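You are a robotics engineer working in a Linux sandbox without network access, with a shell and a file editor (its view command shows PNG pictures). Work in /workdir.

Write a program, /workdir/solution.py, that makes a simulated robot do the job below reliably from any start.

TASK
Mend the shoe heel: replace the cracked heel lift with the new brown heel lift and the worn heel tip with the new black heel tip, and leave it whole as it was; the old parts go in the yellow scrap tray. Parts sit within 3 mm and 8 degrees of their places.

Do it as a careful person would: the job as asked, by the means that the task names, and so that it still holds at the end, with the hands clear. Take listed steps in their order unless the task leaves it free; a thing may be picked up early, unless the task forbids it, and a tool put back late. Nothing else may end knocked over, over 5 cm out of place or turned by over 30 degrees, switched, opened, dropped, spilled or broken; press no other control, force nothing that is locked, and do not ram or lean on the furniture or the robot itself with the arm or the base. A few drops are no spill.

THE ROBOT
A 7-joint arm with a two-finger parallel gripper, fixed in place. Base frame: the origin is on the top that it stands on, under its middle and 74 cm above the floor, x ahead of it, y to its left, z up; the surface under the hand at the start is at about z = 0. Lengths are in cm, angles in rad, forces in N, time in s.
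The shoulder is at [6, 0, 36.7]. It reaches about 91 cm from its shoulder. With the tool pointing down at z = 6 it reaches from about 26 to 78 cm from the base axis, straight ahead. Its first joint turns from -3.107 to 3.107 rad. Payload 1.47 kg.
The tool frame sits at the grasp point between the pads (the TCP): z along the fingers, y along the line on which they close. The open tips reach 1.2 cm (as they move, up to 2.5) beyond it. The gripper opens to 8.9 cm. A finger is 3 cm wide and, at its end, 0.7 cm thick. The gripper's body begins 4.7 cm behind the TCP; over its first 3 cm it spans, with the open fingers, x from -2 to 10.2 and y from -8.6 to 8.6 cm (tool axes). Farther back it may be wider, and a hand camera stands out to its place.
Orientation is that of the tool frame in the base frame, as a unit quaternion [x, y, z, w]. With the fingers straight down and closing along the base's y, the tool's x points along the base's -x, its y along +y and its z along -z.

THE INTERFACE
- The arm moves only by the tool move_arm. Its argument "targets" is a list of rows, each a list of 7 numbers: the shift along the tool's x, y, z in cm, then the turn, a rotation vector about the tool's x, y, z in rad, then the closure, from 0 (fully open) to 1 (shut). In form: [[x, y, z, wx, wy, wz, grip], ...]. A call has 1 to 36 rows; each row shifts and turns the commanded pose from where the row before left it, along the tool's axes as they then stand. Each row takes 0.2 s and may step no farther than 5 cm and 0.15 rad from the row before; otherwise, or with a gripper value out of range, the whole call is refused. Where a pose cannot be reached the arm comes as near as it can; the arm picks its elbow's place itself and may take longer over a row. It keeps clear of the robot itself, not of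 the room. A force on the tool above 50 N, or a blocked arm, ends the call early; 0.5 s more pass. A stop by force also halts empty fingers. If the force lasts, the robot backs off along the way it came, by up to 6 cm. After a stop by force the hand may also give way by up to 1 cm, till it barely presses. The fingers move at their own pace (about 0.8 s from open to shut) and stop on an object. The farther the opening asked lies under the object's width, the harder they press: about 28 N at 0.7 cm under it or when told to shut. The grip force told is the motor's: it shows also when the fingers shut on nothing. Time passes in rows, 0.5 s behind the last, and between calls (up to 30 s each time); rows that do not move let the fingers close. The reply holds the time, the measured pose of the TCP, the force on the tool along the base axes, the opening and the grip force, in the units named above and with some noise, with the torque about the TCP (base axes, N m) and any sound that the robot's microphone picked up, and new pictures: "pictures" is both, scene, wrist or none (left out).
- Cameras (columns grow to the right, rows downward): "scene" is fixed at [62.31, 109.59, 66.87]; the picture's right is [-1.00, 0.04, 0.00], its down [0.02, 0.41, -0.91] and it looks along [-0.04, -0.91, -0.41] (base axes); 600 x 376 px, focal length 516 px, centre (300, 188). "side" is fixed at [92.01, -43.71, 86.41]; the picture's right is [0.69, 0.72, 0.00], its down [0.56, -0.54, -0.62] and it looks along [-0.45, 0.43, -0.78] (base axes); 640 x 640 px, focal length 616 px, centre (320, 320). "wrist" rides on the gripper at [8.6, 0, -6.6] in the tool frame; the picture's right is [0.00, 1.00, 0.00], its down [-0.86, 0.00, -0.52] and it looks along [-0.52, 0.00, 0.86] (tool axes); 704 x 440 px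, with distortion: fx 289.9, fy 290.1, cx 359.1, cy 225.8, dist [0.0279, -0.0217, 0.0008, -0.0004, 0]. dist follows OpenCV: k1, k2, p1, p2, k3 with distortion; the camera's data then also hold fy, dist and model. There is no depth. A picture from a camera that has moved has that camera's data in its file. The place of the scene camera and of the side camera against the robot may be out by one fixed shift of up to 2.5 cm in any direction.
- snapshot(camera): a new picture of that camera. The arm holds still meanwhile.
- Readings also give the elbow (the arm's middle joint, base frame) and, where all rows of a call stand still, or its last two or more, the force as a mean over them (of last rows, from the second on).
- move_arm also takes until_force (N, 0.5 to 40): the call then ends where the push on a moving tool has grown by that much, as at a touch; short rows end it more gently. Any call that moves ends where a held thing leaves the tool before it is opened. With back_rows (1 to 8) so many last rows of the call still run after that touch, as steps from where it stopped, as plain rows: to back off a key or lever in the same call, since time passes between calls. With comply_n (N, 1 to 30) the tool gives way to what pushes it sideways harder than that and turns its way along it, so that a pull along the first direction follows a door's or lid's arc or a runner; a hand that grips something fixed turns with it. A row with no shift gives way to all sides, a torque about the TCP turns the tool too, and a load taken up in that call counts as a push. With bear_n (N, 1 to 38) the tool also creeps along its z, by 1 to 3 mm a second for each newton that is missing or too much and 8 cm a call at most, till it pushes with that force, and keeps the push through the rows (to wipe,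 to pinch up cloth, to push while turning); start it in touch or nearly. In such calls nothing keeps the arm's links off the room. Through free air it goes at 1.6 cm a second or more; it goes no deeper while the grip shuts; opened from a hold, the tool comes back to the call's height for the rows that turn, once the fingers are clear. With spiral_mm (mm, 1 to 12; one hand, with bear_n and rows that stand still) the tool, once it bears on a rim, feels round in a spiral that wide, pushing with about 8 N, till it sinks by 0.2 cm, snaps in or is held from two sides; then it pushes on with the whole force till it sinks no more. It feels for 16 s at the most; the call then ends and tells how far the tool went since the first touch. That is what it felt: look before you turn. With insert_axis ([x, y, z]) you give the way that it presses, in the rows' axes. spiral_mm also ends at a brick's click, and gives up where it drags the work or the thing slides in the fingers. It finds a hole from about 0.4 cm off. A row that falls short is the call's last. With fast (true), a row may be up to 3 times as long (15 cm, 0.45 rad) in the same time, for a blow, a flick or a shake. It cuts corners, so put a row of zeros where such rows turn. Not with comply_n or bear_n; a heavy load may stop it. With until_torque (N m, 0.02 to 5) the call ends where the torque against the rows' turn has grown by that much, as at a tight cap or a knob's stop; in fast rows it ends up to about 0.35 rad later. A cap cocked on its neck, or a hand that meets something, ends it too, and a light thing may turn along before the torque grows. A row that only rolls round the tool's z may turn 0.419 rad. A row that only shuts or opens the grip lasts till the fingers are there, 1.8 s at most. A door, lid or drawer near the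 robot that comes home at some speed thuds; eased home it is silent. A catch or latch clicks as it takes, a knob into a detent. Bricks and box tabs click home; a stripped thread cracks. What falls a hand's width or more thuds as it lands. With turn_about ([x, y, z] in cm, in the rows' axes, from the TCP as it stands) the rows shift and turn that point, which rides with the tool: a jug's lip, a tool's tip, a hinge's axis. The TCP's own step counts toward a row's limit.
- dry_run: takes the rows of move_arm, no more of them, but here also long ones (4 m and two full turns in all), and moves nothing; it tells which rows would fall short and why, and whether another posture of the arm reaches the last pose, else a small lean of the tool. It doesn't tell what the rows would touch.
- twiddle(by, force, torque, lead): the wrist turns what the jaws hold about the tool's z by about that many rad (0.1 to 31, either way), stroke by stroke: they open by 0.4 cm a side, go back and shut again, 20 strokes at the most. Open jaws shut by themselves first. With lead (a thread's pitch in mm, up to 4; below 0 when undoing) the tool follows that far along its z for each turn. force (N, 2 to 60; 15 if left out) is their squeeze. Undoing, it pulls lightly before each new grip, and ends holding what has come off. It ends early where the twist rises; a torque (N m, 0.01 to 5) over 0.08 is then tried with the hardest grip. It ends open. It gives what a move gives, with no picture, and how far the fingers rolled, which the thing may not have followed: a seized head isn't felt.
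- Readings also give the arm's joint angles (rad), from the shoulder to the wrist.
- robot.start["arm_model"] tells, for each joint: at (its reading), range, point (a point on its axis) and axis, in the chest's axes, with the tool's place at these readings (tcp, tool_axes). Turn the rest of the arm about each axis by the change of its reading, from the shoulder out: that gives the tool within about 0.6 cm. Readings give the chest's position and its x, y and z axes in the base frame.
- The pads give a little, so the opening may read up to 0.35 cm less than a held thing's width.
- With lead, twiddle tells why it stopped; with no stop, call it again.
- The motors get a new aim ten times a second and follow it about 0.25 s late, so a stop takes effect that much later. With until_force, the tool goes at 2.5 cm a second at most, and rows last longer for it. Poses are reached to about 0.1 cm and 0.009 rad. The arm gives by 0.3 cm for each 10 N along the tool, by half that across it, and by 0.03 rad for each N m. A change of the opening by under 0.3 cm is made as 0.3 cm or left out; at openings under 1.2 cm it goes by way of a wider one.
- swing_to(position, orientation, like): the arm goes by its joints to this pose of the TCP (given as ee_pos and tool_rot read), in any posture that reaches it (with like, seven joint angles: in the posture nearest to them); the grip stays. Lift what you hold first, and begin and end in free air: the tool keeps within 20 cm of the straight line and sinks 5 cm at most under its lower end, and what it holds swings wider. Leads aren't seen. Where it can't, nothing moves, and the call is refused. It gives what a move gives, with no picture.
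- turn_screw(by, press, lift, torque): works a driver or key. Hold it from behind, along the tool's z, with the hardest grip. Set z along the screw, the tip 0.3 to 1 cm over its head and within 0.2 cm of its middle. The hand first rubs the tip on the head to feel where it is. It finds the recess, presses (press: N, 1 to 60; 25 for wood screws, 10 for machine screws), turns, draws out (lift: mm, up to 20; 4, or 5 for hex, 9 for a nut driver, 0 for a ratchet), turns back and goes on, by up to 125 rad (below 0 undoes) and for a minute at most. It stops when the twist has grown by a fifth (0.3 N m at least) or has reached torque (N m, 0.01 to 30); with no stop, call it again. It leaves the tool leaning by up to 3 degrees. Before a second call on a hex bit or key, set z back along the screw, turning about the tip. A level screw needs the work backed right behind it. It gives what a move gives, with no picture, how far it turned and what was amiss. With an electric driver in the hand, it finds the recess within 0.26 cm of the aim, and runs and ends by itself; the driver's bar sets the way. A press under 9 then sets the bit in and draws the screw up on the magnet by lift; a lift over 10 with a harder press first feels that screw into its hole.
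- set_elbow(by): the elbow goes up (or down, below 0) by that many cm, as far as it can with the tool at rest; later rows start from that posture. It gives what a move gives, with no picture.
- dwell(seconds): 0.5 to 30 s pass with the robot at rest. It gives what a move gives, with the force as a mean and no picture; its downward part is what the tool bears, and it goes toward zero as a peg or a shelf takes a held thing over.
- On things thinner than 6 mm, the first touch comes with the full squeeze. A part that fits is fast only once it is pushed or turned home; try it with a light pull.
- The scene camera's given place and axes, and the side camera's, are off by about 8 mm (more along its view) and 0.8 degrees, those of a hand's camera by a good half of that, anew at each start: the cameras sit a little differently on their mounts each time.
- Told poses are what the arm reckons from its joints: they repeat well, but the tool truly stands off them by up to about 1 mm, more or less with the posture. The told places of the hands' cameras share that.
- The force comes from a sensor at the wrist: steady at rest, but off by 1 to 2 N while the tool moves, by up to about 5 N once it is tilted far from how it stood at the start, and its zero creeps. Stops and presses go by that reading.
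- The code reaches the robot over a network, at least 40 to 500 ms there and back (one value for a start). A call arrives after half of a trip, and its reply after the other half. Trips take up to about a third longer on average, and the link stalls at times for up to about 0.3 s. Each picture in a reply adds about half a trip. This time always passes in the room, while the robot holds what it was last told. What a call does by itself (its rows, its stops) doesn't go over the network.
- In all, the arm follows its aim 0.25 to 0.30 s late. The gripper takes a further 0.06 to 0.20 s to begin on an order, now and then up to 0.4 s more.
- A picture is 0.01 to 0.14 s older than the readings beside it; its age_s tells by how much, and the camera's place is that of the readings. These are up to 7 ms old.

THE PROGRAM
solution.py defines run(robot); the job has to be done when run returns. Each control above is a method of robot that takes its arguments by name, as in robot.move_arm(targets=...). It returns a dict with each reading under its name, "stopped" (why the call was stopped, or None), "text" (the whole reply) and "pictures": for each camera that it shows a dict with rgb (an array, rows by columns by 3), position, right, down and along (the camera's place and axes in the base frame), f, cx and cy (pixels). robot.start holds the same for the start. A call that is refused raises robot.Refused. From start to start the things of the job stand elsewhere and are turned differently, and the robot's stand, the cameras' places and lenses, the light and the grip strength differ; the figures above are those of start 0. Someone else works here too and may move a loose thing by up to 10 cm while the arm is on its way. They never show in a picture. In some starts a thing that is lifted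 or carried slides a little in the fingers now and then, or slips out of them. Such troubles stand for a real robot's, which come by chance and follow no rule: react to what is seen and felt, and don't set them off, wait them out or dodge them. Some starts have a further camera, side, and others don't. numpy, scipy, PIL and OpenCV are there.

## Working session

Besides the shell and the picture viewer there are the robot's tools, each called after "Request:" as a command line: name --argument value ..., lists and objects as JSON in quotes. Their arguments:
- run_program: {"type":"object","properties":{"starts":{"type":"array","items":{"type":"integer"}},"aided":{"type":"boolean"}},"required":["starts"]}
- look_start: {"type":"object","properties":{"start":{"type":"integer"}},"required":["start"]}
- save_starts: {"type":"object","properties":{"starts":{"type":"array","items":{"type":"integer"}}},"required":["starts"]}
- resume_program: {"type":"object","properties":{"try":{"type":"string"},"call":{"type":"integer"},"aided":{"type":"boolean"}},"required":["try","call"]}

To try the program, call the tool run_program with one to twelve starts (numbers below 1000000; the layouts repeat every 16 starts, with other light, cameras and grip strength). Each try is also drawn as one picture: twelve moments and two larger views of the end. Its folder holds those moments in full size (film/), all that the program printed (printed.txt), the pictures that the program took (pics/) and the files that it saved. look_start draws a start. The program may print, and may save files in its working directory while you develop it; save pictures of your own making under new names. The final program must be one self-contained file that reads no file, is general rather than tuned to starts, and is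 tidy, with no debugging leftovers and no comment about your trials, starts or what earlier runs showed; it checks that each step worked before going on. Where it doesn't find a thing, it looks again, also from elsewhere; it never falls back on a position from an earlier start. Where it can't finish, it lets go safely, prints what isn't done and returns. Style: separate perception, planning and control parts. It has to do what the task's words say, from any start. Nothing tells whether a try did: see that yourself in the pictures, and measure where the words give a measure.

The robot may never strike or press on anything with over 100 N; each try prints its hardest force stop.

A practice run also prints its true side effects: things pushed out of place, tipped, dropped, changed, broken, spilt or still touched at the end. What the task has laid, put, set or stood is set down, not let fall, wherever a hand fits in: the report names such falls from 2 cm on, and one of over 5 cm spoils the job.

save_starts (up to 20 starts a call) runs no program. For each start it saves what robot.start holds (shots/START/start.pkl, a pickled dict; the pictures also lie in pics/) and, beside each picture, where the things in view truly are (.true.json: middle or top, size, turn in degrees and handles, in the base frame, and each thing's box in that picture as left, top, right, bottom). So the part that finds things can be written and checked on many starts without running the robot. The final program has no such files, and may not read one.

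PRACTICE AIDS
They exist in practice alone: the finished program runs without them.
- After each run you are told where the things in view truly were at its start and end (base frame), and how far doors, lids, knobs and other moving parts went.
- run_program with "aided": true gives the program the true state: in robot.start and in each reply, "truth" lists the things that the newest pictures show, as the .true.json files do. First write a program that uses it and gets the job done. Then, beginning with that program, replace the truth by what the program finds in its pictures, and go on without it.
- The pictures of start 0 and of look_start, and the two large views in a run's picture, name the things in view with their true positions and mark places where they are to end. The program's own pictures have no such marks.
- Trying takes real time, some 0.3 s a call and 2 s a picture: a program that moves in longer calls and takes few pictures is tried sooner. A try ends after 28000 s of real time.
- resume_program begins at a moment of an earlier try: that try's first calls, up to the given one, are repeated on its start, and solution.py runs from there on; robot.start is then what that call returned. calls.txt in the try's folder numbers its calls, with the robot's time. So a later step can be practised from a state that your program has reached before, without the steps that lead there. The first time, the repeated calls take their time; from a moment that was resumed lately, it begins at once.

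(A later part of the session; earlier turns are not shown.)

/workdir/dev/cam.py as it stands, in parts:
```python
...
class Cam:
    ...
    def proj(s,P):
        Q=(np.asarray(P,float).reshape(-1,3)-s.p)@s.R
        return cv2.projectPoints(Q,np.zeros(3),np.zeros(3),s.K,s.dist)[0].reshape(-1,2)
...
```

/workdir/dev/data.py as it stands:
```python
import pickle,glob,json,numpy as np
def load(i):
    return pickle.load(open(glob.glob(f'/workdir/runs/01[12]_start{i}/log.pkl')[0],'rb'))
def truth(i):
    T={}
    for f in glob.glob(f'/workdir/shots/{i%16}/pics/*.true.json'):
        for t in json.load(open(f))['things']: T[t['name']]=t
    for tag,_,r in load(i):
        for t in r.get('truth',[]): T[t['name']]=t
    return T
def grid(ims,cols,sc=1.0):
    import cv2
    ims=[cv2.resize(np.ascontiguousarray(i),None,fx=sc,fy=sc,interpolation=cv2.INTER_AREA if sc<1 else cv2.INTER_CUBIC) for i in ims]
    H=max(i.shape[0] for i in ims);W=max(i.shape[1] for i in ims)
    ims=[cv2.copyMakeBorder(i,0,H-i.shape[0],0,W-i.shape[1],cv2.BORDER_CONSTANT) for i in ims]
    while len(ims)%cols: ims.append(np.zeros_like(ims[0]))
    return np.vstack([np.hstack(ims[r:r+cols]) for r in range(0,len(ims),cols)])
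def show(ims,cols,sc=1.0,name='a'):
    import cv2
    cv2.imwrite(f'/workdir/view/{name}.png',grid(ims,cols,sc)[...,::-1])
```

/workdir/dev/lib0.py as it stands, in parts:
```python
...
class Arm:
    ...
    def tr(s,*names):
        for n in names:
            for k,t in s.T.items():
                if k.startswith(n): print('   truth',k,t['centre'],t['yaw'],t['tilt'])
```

View /workdir/start0/pics/000_side.png

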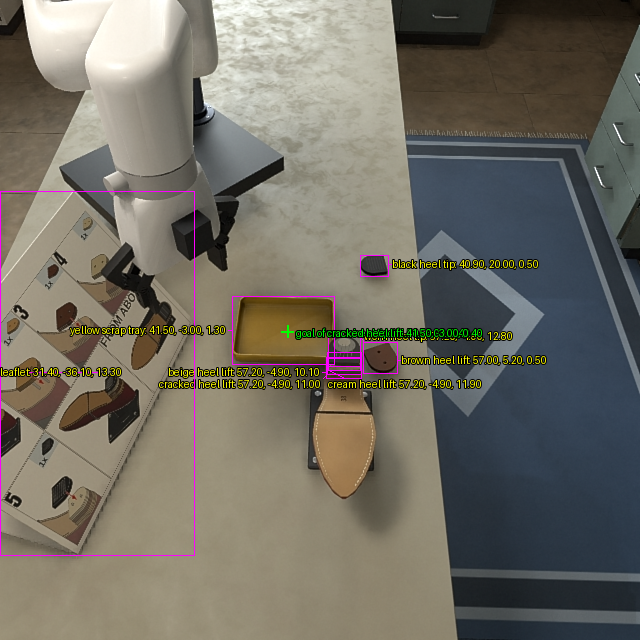

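```bash
cd /workdir/dev; python -c "
from data import *
for i in range(16):
    L=load(i); T=truth(i); s=L[0][1]
    print(i,list(s['pictures']),s['ee_pos'],*[ (k[:5],np.round(T[k].get('centre',T[k].get('top')),1)[:2].tolist(),round(T[k]['yaw'])) for k in ('worn heel tip','heel scrap','brown heel lift','black heel tip')])
print(truth(0))
"
python -c "
from data import *
L=load(3); show([r['pictures']['wrist']['rgb'] for t,_,r in L[1:]],3,0.8,'a')
"
```

```text
0 ['scene', 'wrist', 'side'] [46.73, -22.05, 33.06] ('worn ', [57.2, -4.9], 135) ('heel ', [41.5, -3.0], 135) ('brown', [57.0, 5.2], -22) ('black', [40.9, 20.0], -127)
1 ['scene', 'wrist', 'side'] [46.53, -16.37, 39.58] ('worn ', [64.3, -12.0], 135) ('heel ', [51.5, -24.6], 108) ('brown', [54.4, -4.0], -142) ('black', [44.0, -3.2], 158)
2 ['scene', 'wrist', 'side'] [40.07, 17.57, 34.92] ('worn ', [67.8, -1.4], 135) ('heel ', [58.7, 1.7], 134) ('brown', [64.7, -15.0], -101) ('black', [56.0, 20.8], -16)
3 ['scene', 'wrist', 'side'] [51.62, -4.5, 38.18] ('worn ', [64.3, -4.9], 135) ('heel ', [48.7, -0.2], 126) ('brown', [58.3, -11.6], 93) ('black', [57.7, 12.2], 74)
4 ['scene', 'wrist', 'side'] [44.02, -14.38, 34.54] ('worn ', [67.8, -1.4], 135) ('heel ', [51.0, 1.0], 119) ('brown', [61.6, 13.3], 98) ('black', [52.3, 23.2], 94)
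5 ['scene', 'wrist', 'side'] [42.52, 26.66, 36.2] ('worn ', [64.3, -4.9], 135) ('heel ', [50.6, -2.4], 139) ('brown', [59.8, 10.3], -12) ('black', [68.6, 1.9], 6)
6 ['scene', 'wrist', 'side'] [38.05, -16.25, 41.14] ('worn ', [57.2, -12.0], 135) ('heel ', [39.7, -6.0], 150) ('brown', [61.0, -3.0], 153) ('black', [51.1, 7.1], -13)
7 ['scene', 'wrist', 'side'] [28.91, -21.58, 34.14] ('worn ', [46.6, -36.7], 135) ('heel ', [35.1, -36.1], 152) ('brown', [56.8, -35.3], -81) ('black', [30.3, -20.4], 107)
8 ['scene', 'wrist', 'side'] [43.24, -15.39, 36.83] ('worn ', [42.0, -43.9], 90) ('heel ', [29.1, -29.4], 92) ('brown', [48.7, -40.6], -62) ('black', [50.2, -29.1], -48)
9 ['scene', 'wrist', 'side'] [29.96, -21.83, 31.63] ('worn ', [57.2, -12.0], 135) ('heel ', [41.2, -8.6], 147) ('brown', [57.1, -1.1], 165) ('black', [45.3, 10.8], -1)
10 ['scene', 'wrist', 'side'] [41.79, -12.15, 37.2] ('worn ', [53.7, -8.4], 135) ('heel ', [37.1, -5.7], 109) ('brown', [53.4, 2.6], 29) ('black', [40.7, 13.0], 1)
11 ['scene', 'wrist', 'side'] [44.96, -11.06, 31.76] ('worn ', [67.8, -1.4], 135) ('heel ', [47.6, 3.1], 135) ('brown', [66.5, 11.7], 52) ('black', [44.5, 17.0], 27)
12 ['scene', 'wrist', 'side'] [39.02, -24.88, 36.61] ('worn ', [71.4, -4.9], 135) ('heel ', [53.7, 0.8], 147) ('brown', [59.5, 17.5], -77) ('black', [63.6, -18.9], 114)
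13 ['scene', 'wrist', 'side'] [44.0, 20.16, 34.48] ('worn ', [64.3, -4.9], 135) ('heel ', [49.4, -7.2], 119) ('brown', [40.7, 7.1], 109) ('black', [60.5, 4.4], 115)
14 ['scene', 'wrist', 'side'] [33.37, -24.66, 33.67] ('worn ', [67.8, -1.4], 135) ('heel ', [56.5, -0.8], 172) ('brown', [77.8, 3.5], -120) ('black', [45.5, 19.7], 69)
15 ['scene', 'wrist', 'side'] [28.21, 29.92, 36.44] ('worn ', [58.9, 17.0], 180) ('heel ', [42.8, 7.8], 161) ('brown', [71.8, 24.7], 91) ('black', [52.6, 25.1], -6)
{'beige heel lift': {'name': 'beige heel lift', 'centre': [57.2, -4.9, 10.1], 'size': [5.4, 5.2, 0.9], 'yaw': 135.0, 'tilt': 0, 'foot_top_z': [9.6, 10.5]}, 'brown heel lift': {'name': 'brown heel lift', 'centre': [57.0, 5.2, 0.5], 'size': [5.2, 5.0, 0.9], 'yaw': -22.0, 'tilt': 0, 'foot_top_z': [0.0, 0.9]}, 'cream heel lift': {'name': 'cream heel lift', 'centre': [57.2, -4.9, 11.9], 'size': [5.0, 4.8, 0.9], 'yaw': 135.0, 'tilt': 0, 'foot_top_z': [11.4, 12.3]}, 'black heel tip': {'name': 'black heel tip', 'centre': [40.9, 20.0, 0.5], 'size': [4.8, 4.7, 0.9], 'yaw': -127.0, 'tilt': 0, 'foot_top_z': [0.0, 0.9]}, 'cracked heel lift': {'name': 'cracked heel lift', 'centre': [57.2, -4.9, 11.0], 'size': [5.2, 5.0, 0.9], 'yaw': 135.0, 'tilt': 0, 'foot_top_z': [10.5, 11.4]}, 'worn heel tip': {'name': 'worn heel tip', 'centre': [57.2, -4.9, 12.8], 'size': [4.8, 4.7, 0.9], 'yaw': 135.0, 'tilt': 0, 'foot_top_z': [12.3, 13.2]}, 'heel scrap': {'name': 'heel scrap', 'top': [41.5, -3.0, 0.4], 'size': [12.4, 16.4], 'yaw': 135.0}, 'leaflet': {'name': 'leaflet', 'centre': [31.4, -36.1, 13.3], 'size': [42.0, 19.3, 26.5], 'yaw': 122.0, 'tilt': 0, 'foot_top_z': [0.0, 26.5]}, 'yellow scrap tray': {'name': 'yellow scrap tray', 'centre': [41.5, -3.0, 1.3], 'size': [13.0, 17.0, 2.5], 'yaw': 135.0, 'tilt': 0,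 'foot_top_z': [0.0, 2.5]}}
```

View /workdir/view/a.png

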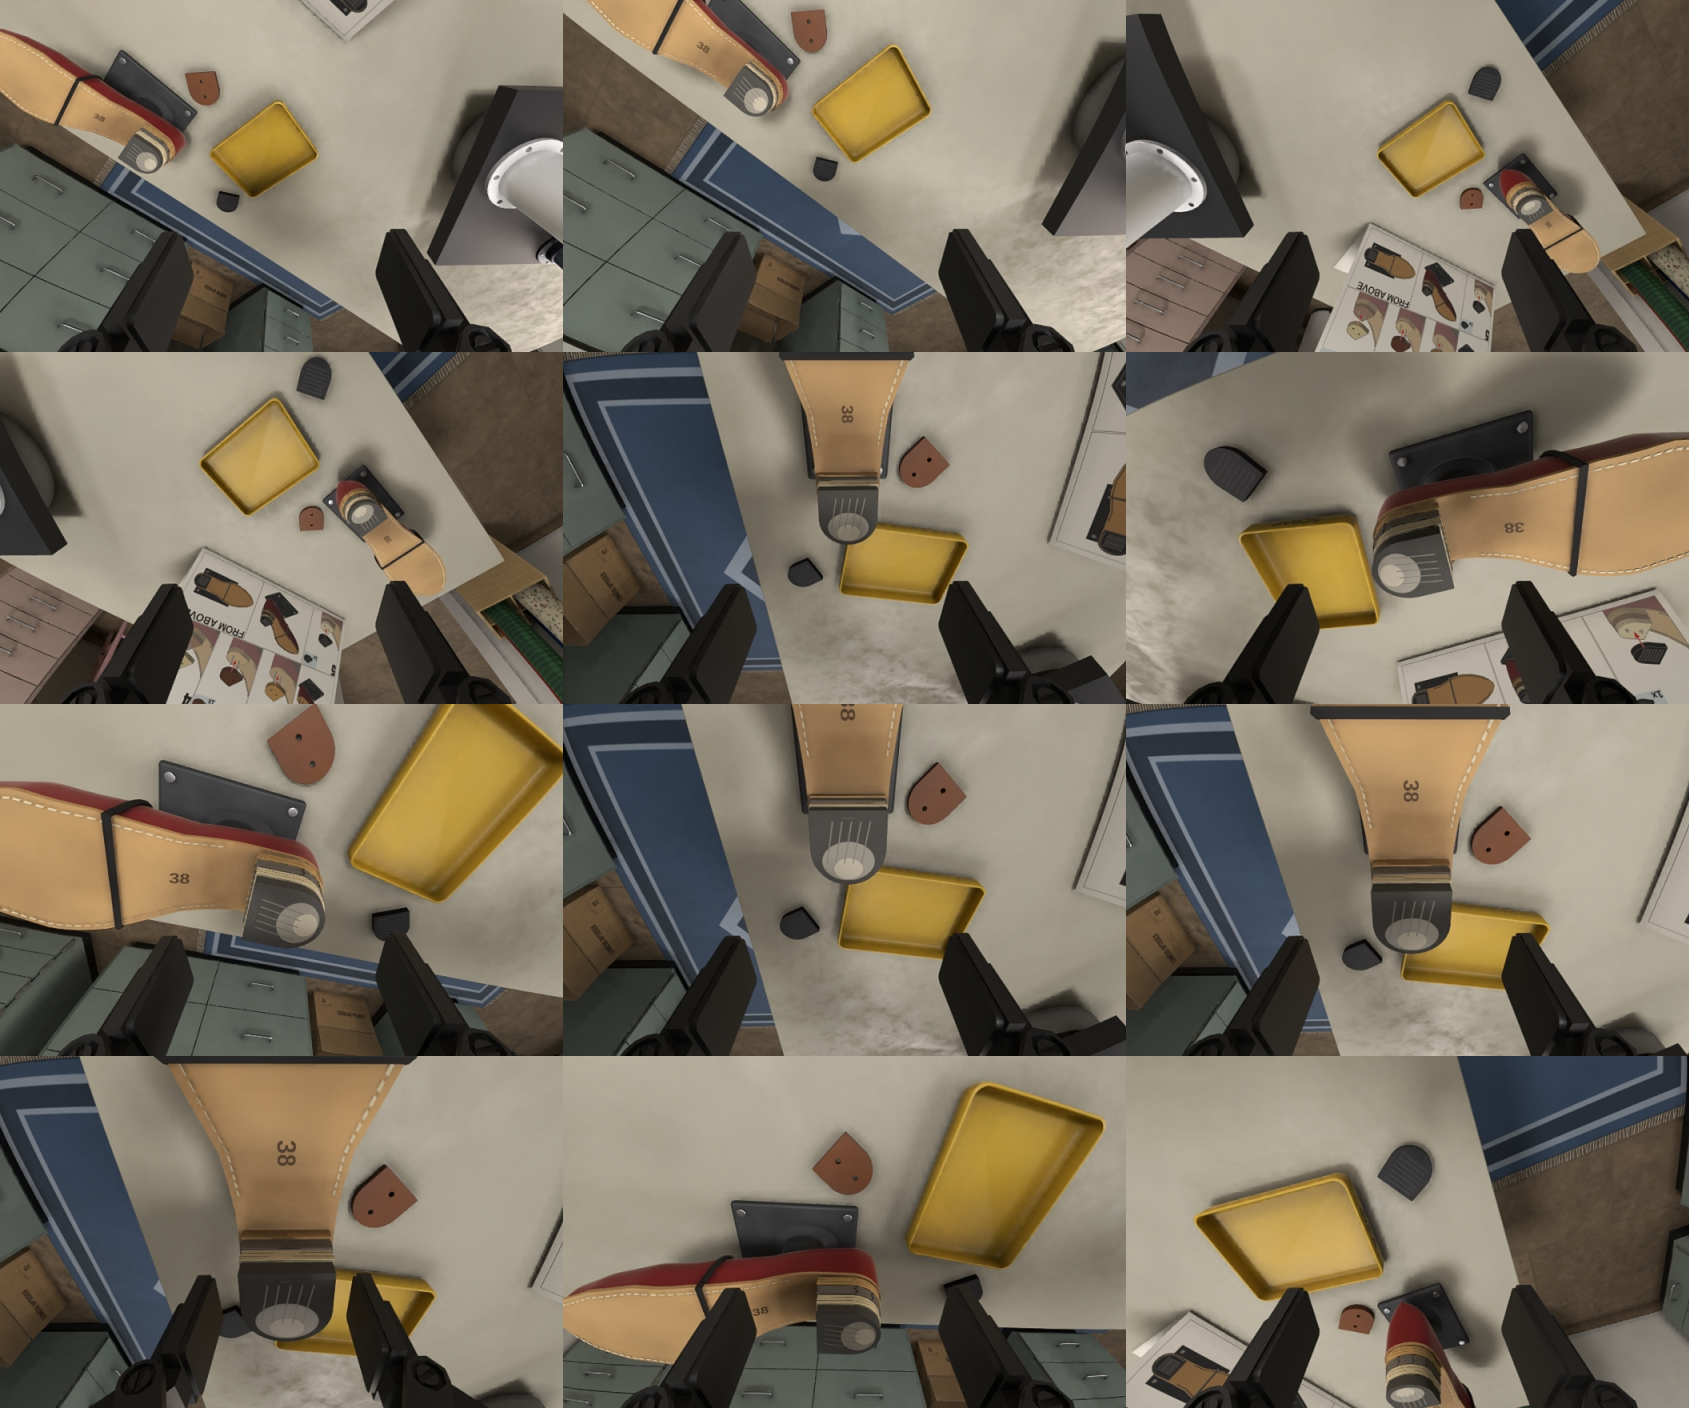

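```bash
cd /workdir/dev; python -c "
from data import *
import pickle
for i in range(16):
    T=truth(i); print(i,[(T[k]['size'],T[k]['foot_top_z'][1]) for k in ('worn heel tip','cream heel lift','cracked heel lift','brown heel lift','black heel tip','yellow scrap tray','leaflet')] if i in(0,) else hash(str([(T[k]['size'],T[k]['foot_top_z'][1]) for k in ('worn heel tip','cream heel lift','cracked heel lift','brown heel lift','black heel tip','yellow scrap tray','leaflet')])), T['leaflet']['centre'],T['leaflet']['yaw'])
ims=[]
for r in ('006','008'):
    L=pickle.load(open(f'../runs/{r}_start0/log.pkl','rb'))
    for t,m,s in L:
        if 'wrist' in s['pictures']:
            print(r,t,m['ee_pos'],m['opening']); ims.append(s['pictures']['wrist']['rgb'][120:440,180:540])
show(ims,6,0.85,'a')
"
```

```text
0 [([4.8, 4.7, 0.9], 13.2), ([5.0, 4.8, 0.9], 12.3), ([5.2, 5.0, 0.9], 11.4), ([5.2, 5.0, 0.9], 0.9), ([4.8, 4.7, 0.9], 0.9), ([13.0, 17.0, 2.5], 2.5), ([42.0, 19.3, 26.5], 26.5)] [31.4, -36.1, 13.3] 122.0
1 -1912647418024726823 [29.8, -36.9, 13.3] 138.0
2 -1912647418024726823 [53.3, -33.4, 13.3] 137.0
3 -1912647418024726823 [46.5, -38.5, 13.3] 144.0
4 -1912647418024726823 [42.4, -24.5, 13.3] 127.0
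5 -1912647418024726823 [38.9, -32.2, 13.3] 118.0
6 -1912647418024726823 [30.4, -41.4, 13.3] 119.0
7 -1912647418024726823 [24.8, -64.7, 13.3] 120.0
8 -1912647418024726823 [0.5, -39.2, 13.3] 74.0
9 -1912647418024726823 [35.6, -38.2, 13.3] 141.0
10 -1912647418024726823 [29.8, -36.4, 13.3] 150.0
11 -1912647418024726823 [55.1, -32.4, 13.3] 141.0
12 -1912647418024726823 [36.4, -23.0, 13.3] 124.0
13 -1912647418024726823 [40.7, -36.0, 13.3] 151.0
14 -1912647418024726823 [41.3, -23.3, 13.3] 123.0
15 -1912647418024726823 [67.7, -21.5, 13.3] -178.0
006 worn before [57.71, -5.36, 19.96] 6.2
006 worn around [57.7, -5.36, 14.74] 6.2
006 worn gripped [57.7, -5.36, 14.77] 4.65
006 worn lifted [57.69, -5.35, 18.99] 4.65
006 put [38.65, -5.86, 6.87] 6.23
006 cream before [57.77, -5.37, 19.97] 6.23
006 cream around [57.67, -5.36, 13.87] 6.23
006 cream gripped [57.67, -5.36, 13.9] 4.84
006 cream lifted [57.7, -5.35, 19.0] 4.84
006 put [46.96, 12.94, 6.51] 6.2
006 cracked before [57.73, -5.38, 20.03] 6.2
006 cracked around [57.68, -5.38, 12.98] 6.2
006 cracked gripped [57.69, -5.37, 13.01] 4.99
006 cracked lifted [57.74, -5.39, 19.03] 4.99
006 put [44.33, -0.15, 6.86] 6.2
006 pins20 [57.76, -5.4, 19.99] 6.2
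006 pins16 [57.67, -5.35, 15.96] 6.2
006 pinsS17 [57.17, -4.83, 16.99] 6.2
008 brown above [56.34, 5.52, 5.93] 6.2
008 brown around [56.43, 5.5, 2.54] 6.2
008 brown held [56.41, 5.47, 5.95] 4.99
008 brown over [57.71, -5.32, 16.91] 4.99
008 after [57.75, -5.37, 16.17] 4.99
008 after [57.73, -5.29, 16.22] 4.99
008 after [57.6, -5.38, 16.13] 4.99
008 after [57.88, -5.51, 16.17] 4.99
008 after [57.87, -5.61, 16.21] 4.99
008 after [57.96, -5.63, 16.14] 4.99
008 after [57.7, -5.43, 16.16] 4.99
008 after [57.73, -5.44, 16.12] 4.99
008 after [57.63, -5.38, 16.19] 4.99
008 after [57.92, -5.15, 16.15] 4.99
008 after [57.99, -5.06, 16.19] 4.99
008 seated [57.72, -5.29, 13.02] 4.99
008 released [57.72, -5.28, 13.02] 6.2
008 cream above [47.01, 12.93, 6.04] 6.2
008 cream around [47.03, 13.01, 2.59] 6.2
008 cream held [47.12, 13.03, 6.01] 4.84
008 cream over [57.65, -5.35, 17.01] 4.84
008 seated [57.75, -5.37, 13.99] 4.84
008 released [57.76, -5.38, 13.98] 6.2
008 black above [41.37, 20.52, 6.04] 6.23
008 black around [41.41, 20.62, 2.57] 6.23
008 black held [41.35, 20.58, 6.06] 4.4
008 black over [57.73, -5.41, 16.95] 4.4
```

View /workdir/view/a.png

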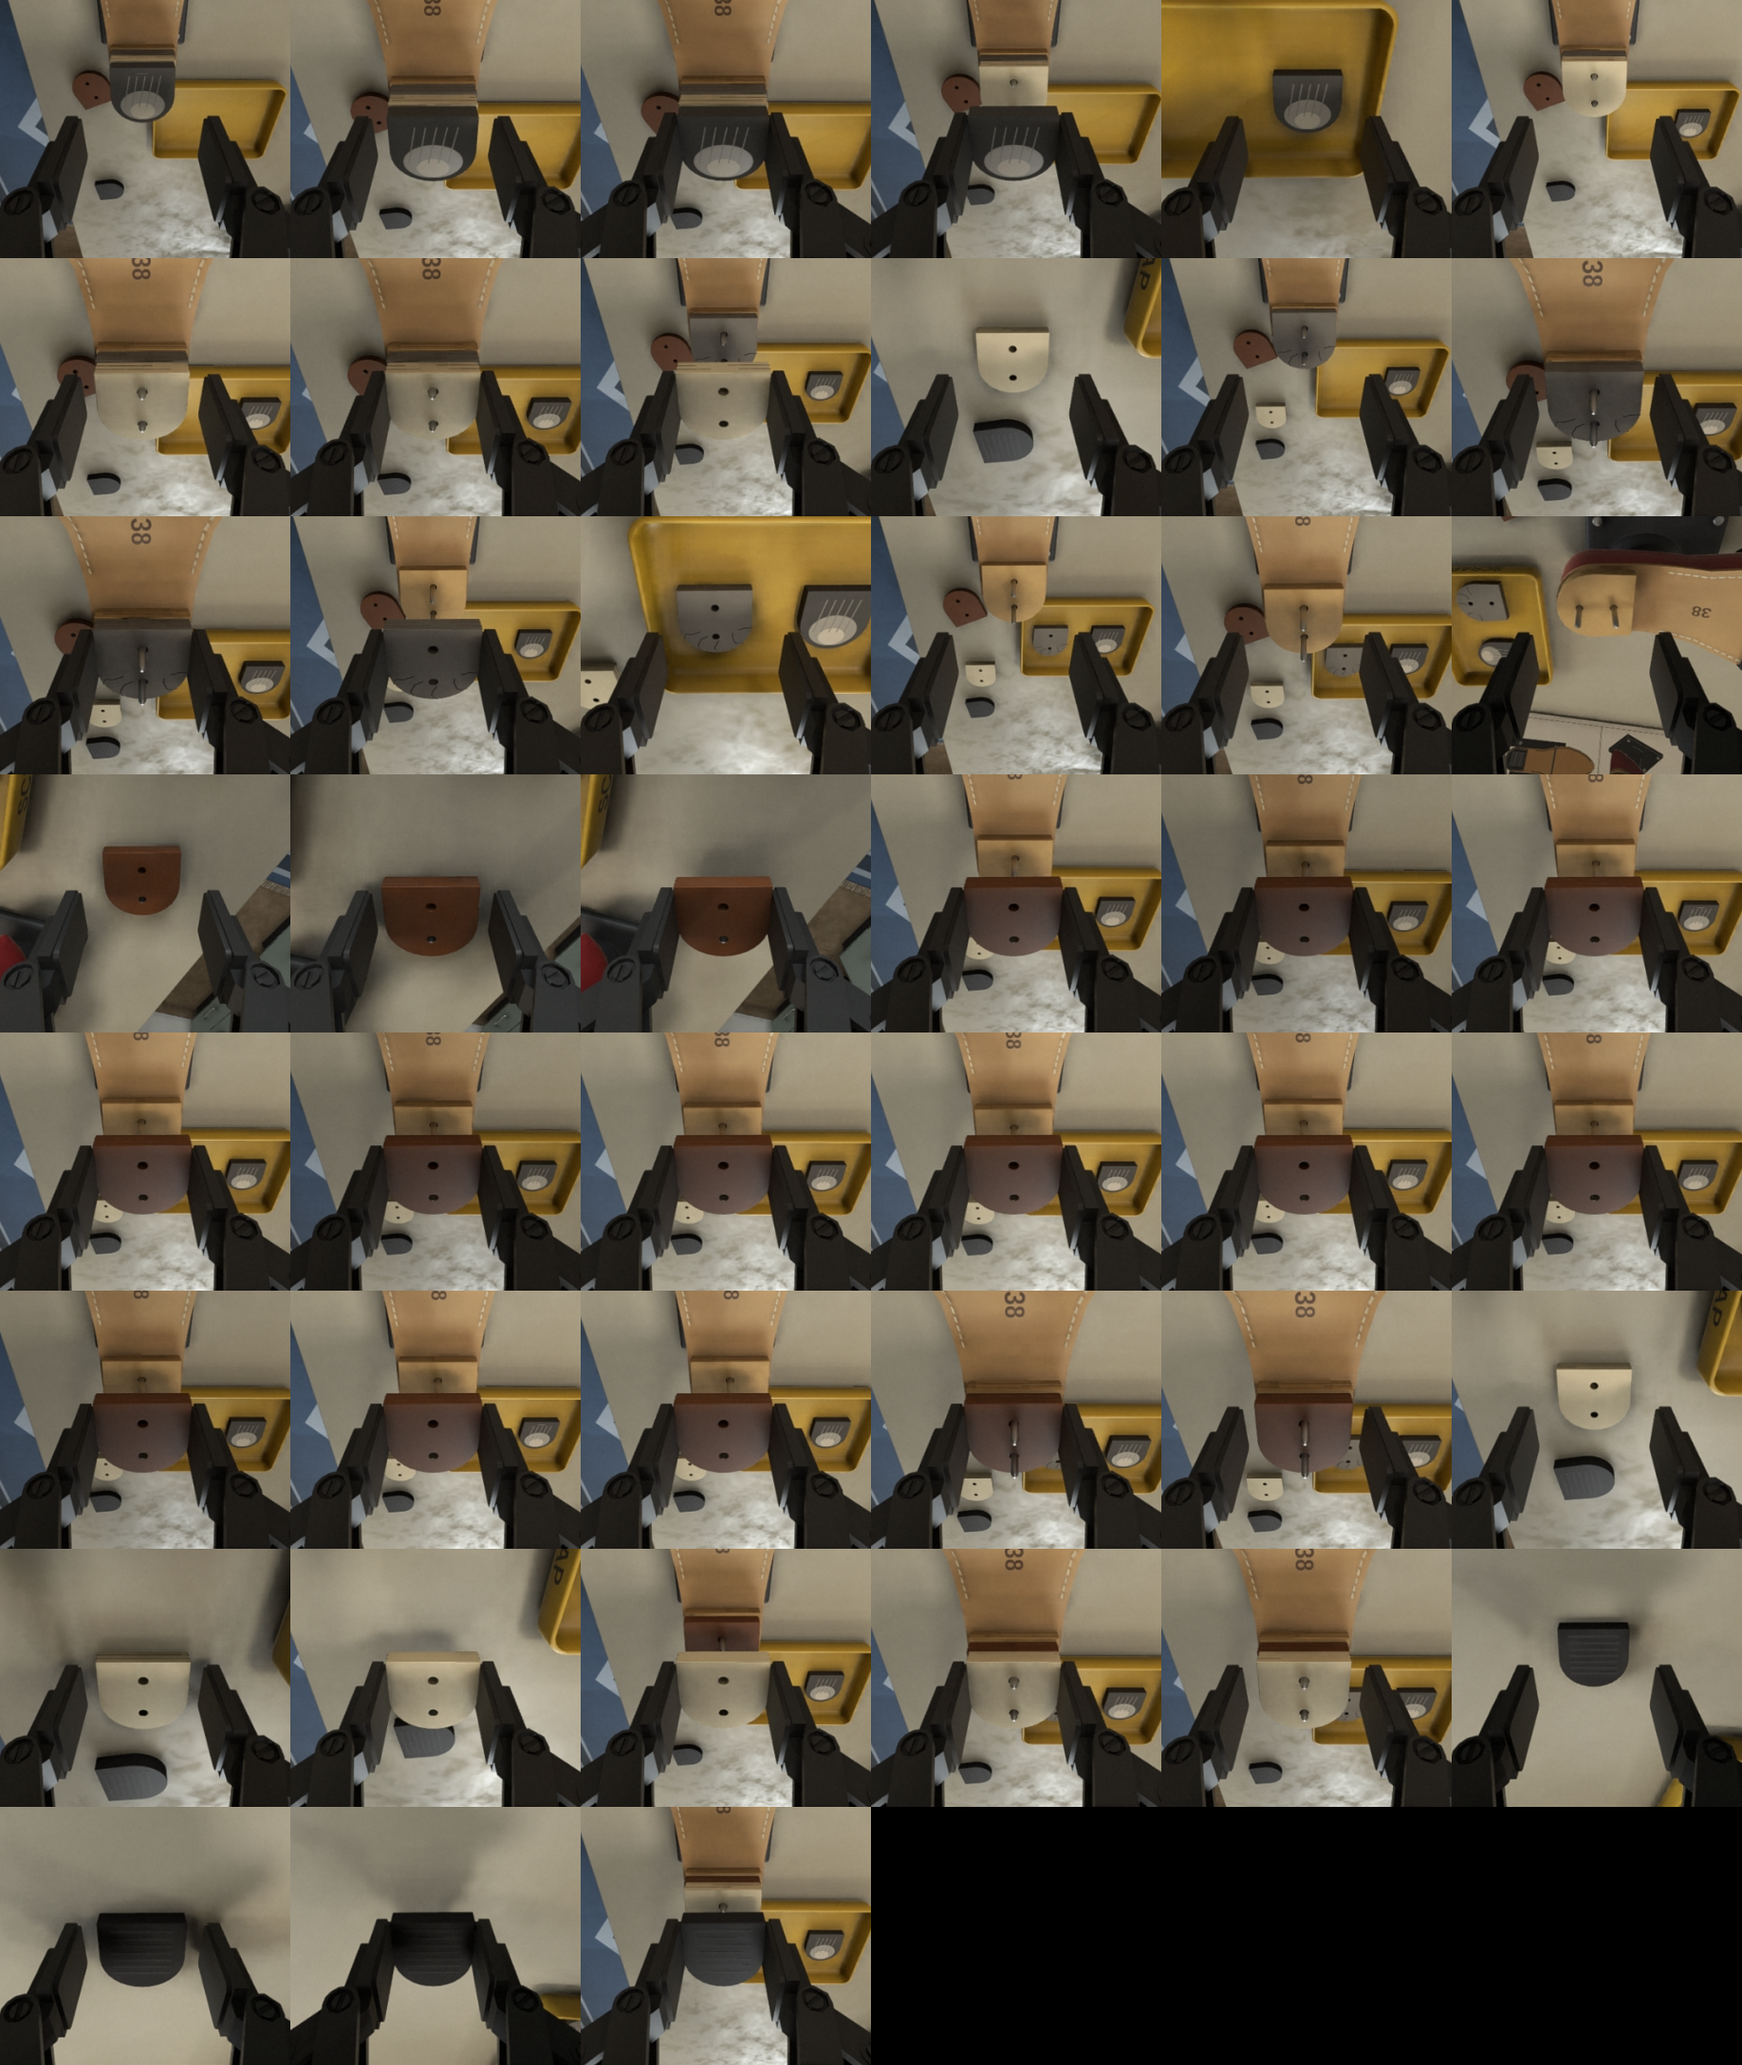

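```bash
cd /workdir/dev; cat > t1.py <<'E'
from data import *; from cam import *
ims=[]
def ortho(c,ctr,yaw,z,half=3.5,res=0.02):
    g=np.arange(-half,half,res)+res/2; X,Y=np.meshgrid(g,-g); cs,sn=np.cos(yaw),np.sin(yaw)
    P=np.c_[ctr[0]+cs*X.ravel()-sn*Y.ravel(),ctr[1]+sn*X.ravel()+cs*Y.ravel(),np.full(X.size,z)]
    uv=c.proj(P).astype(np.float32).reshape(len(g),len(g),2)
    return cv2.remap(c.rgb,uv[...,0],uv[...,1],cv2.INTER_CUBIC)
L=pickle.load(open('../runs/008_start0/log.pkl','rb'))
for t,m,s in L:
    if t in('brown above','cream above','black above','brown around'):
        T=[x for x in s['truth'] if x['name'].startswith(t.split()[0])][0]
        d=dict(s['pictures']['wrist']); 
        o=ortho(Cam(d),T['centre'],np.radians(T['yaw']),0.9); ims.append(o)
for i in (3,5,9,12):
  for t,m,s in load(i):
    if t=='brown heel lift':
        T=truth(i)[t]; ims.append(ortho(Cam(s['pictures']['wrist']),T['centre'],np.radians(T['yaw']),0.9))
for o in ims:
    o[:]=(255*(o/255.)**0.6).astype(np.uint8)
    for k in range(25,350,50): o[k,::4]=(0,255,0); o[::4,k]=(0,255,0)
show(ims,4,1.2,'a')
E
python t1.py
```

```text
(no output)
```

View /workdir/view/a.png

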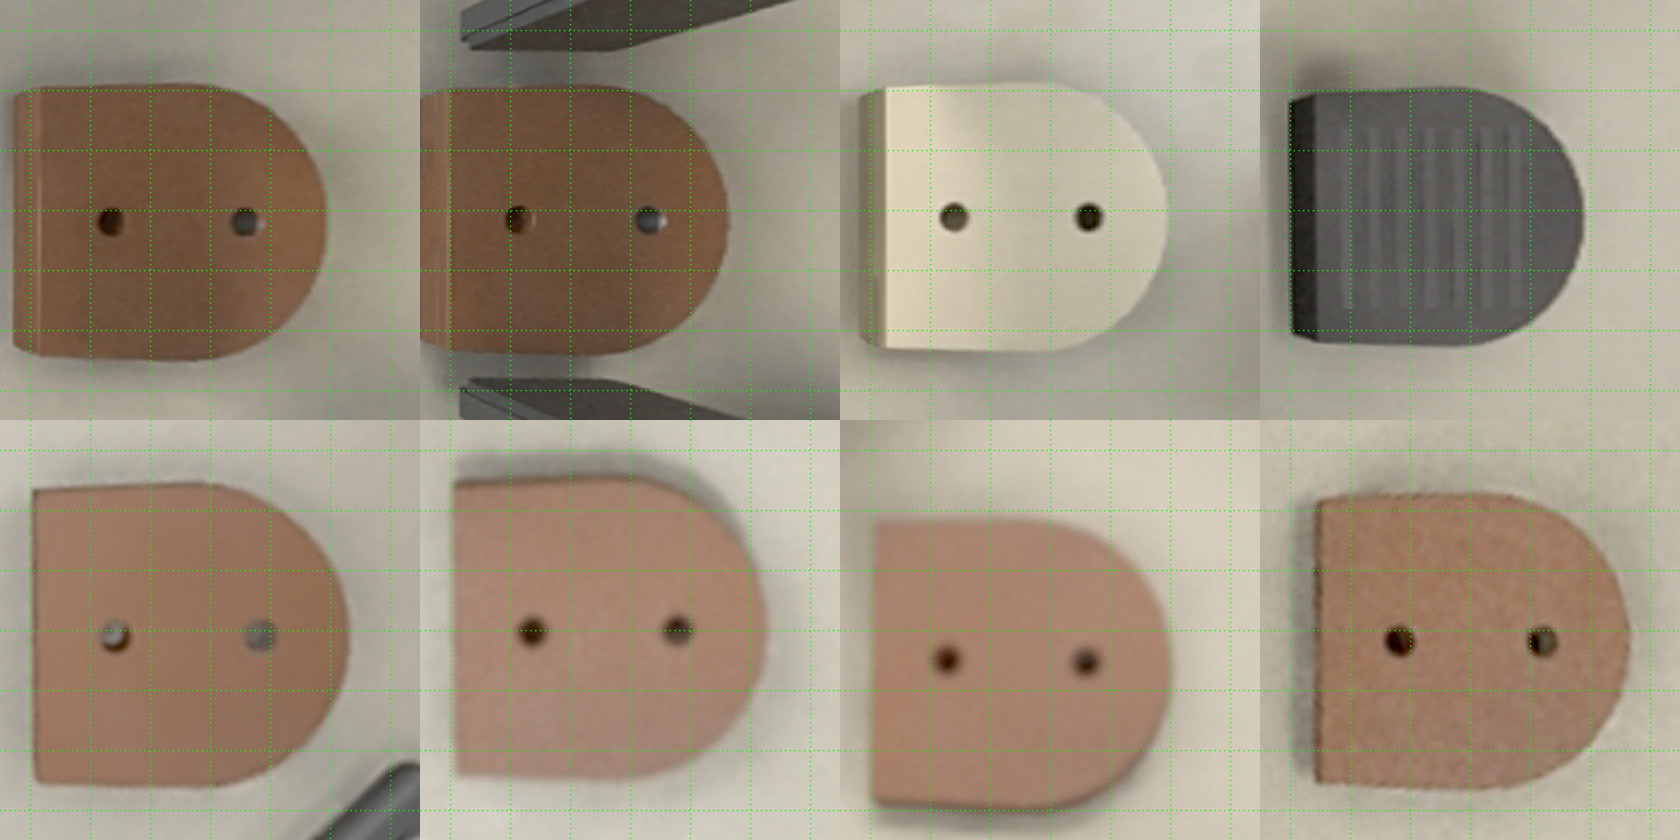

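```bash
mkdir -p /workdir/src; cd /workdir/dev; cat > t2.py <<'E'
from data import *; from cam import *
np.set_printoptions(precision=2,suppress=True,linewidth=200)
for i in (0,1,2,5,7,12):
    T=truth(i); tr=np.array(T['yellow scrap tray']['centre']); 
    a=np.linspace(0,6.28,200); ring=np.c_[tr[0]+13*np.cos(a),tr[1]+13*np.sin(a),0*a]
    out=[]
    for t,m,s in load(i)[1:]:
        c=Cam(s['pictures']['wrist']); uv=c.proj(ring).round().astype(int); ok=(uv>=0).all(1)&(uv<[704,440]).all(1)
        l=np.log(cv2.GaussianBlur(c.rgb,(0,0),1.5).astype(float)+4); f=np.stack([l.mean(2),l[...,0]-l[...,1],l[...,1]-l[...,2]],-1)
        v=f[uv[ok,1],uv[ok,0]]; v=v[v[:,0]>np.median(v[:,0])-0.2]
        out.append(np.r_[np.median(v,0),np.median(f[...,0]),np.log(c.rgb.mean())])
    print(i); print(np.array(out).T)
print({k:v for k,v in load(0)[1][2]['pictures']['wrist'].items() if k!='rgb'})
print({k:v for k,v in load(7)[1][2]['pictures']['wrist'].items() if k!='rgb'})
E
python t2.py
```

```text
0
[[4.84 4.91 4.81 4.92 4.88 4.92 4.93 4.89 4.85 4.92 4.99 4.87]
 [0.07 0.07 0.07 0.07 0.06 0.06 0.06 0.07 0.07 0.07 0.07 0.07]
 [0.18 0.18 0.18 0.18 0.18 0.16 0.15 0.18 0.18 0.18 0.18 0.18]
 [4.67 4.58 4.55 4.68 4.54 4.72 4.62 4.56 4.59 4.65 4.72 4.65]
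 [4.6  4.56 4.43 4.57 4.48 4.6  4.56 4.5  4.47 4.54 4.6  4.52]]
1
[[5.18 5.2  5.07 5.24 5.13 4.93 5.14 5.2  5.09 5.06 5.11 5.07]
 [0.01 0.   0.   0.   0.   0.   0.   0.   0.   0.01 0.   0.  ]
 [0.08 0.08 0.08 0.08 0.08 0.08 0.08 0.08 0.08 0.08 0.08 0.08]
 [4.93 4.82 4.92 5.08 4.72 4.73 4.75 4.81 4.71 4.66 4.78 4.89]
 [4.8  4.72 4.73 4.93 4.63 4.61 4.65 4.72 4.62 4.57 4.71 4.77]]
2
[[5.07 5.18 5.15 5.17 5.18 4.95 5.09 5.26 5.17 5.1  5.28 5.24]
 [0.03 0.03 0.03 0.03 0.03 0.04 0.03 0.03 0.03 0.03 0.03 0.03]
 [0.13 0.13 0.13 0.13 0.13 0.14 0.13 0.13 0.13 0.13 0.13 0.13]
 [4.71 4.71 4.84 4.9  4.75 4.78 4.7  4.87 4.82 4.73 5.16 4.98]
 [4.68 4.74 4.74 4.78 4.71 4.68 4.64 4.81 4.75 4.67 4.95 4.85]]
5
[[5.1  5.17 5.21 5.15 5.13 5.08 5.24 5.21 5.14 5.17 5.21 5.06]
 [0.04 0.04 0.04 0.04 0.04 0.04 0.04 0.04 0.04 0.04 0.04 0.04]
 [0.12 0.12 0.11 0.12 0.12 0.12 0.12 0.12 0.12 0.12 0.12 0.12]
 [4.76 4.66 4.89 4.89 4.7  4.77 4.85 4.79 4.75 4.78 4.83 4.82]
 [4.69 4.69 4.8  4.76 4.65 4.67 4.75 4.73 4.68 4.71 4.77 4.66]]
7
[[5.09 5.02 5.06 5.11 5.05 5.02 4.96 5.09 5.09 5.03 5.18 5.03]
 [0.13 0.13 0.13 0.13 0.13 0.13 0.13 0.13 0.13 0.13 0.13 0.13]
 [0.23 0.23 0.22 0.22 0.23 0.23 0.23 0.23 0.23 0.23 0.23 0.22]
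 [4.71 4.61 4.97 5.03 4.61 4.78 4.62 4.71 4.73 4.61 4.76 4.72]
 [4.7  4.6  4.76 4.86 4.61 4.64 4.57 4.65 4.67 4.58 4.72 4.63]]
12
[[5.06 5.18 5.14 5.2  5.15 5.02 5.14 5.14 5.18 5.03 5.12 5.1 ]
 [0.06 0.06 0.06 0.06 0.05 0.05 0.06 0.05 0.05 0.06 0.06 0.06]
 [0.16 0.16 0.16 0.16 0.16 0.16 0.16 0.16 0.15 0.16 0.16 0.16]
 [4.77 4.74 4.9  5.02 4.79 4.84 4.86 4.77 4.84 4.65 4.82 5.05]
 [4.69 4.77 4.78 4.86 4.72 4.73 4.8  4.71 4.76 4.58 4.69 4.85]]
{'position': array([ 35.95, -21.24,  42.58]), 'right': array([-1.  ,  0.08,  0.  ]), 'down': array([0.07, 0.85, 0.51]), 'along': array([ 0.04,  0.51, -0.86]), 'f': 289.9, 'cx': 359.1, 'cy': 225.8, 'fy': 290.1, 'dist': array([ 0.03, -0.02,  0.  , -0.  ,  0.  ]), 'model': 'radial', 'age_s': 0.029}
{'position': array([ 18.  , -44.74,  42.6 ]), 'right': array([-0.63,  0.78, -0.  ]), 'down': array([0.67, 0.54, 0.52]), 'along': array([ 0.4 ,  0.32, -0.85]), 'f': 289.9, 'cx': 359.1, 'cy': 225.8, 'fy': 290.1, 'dist': array([ 0.03, -0.02,  0.  , -0.  ,  0.  ]), 'model': 'radial', 'age_s': 0.037}
```

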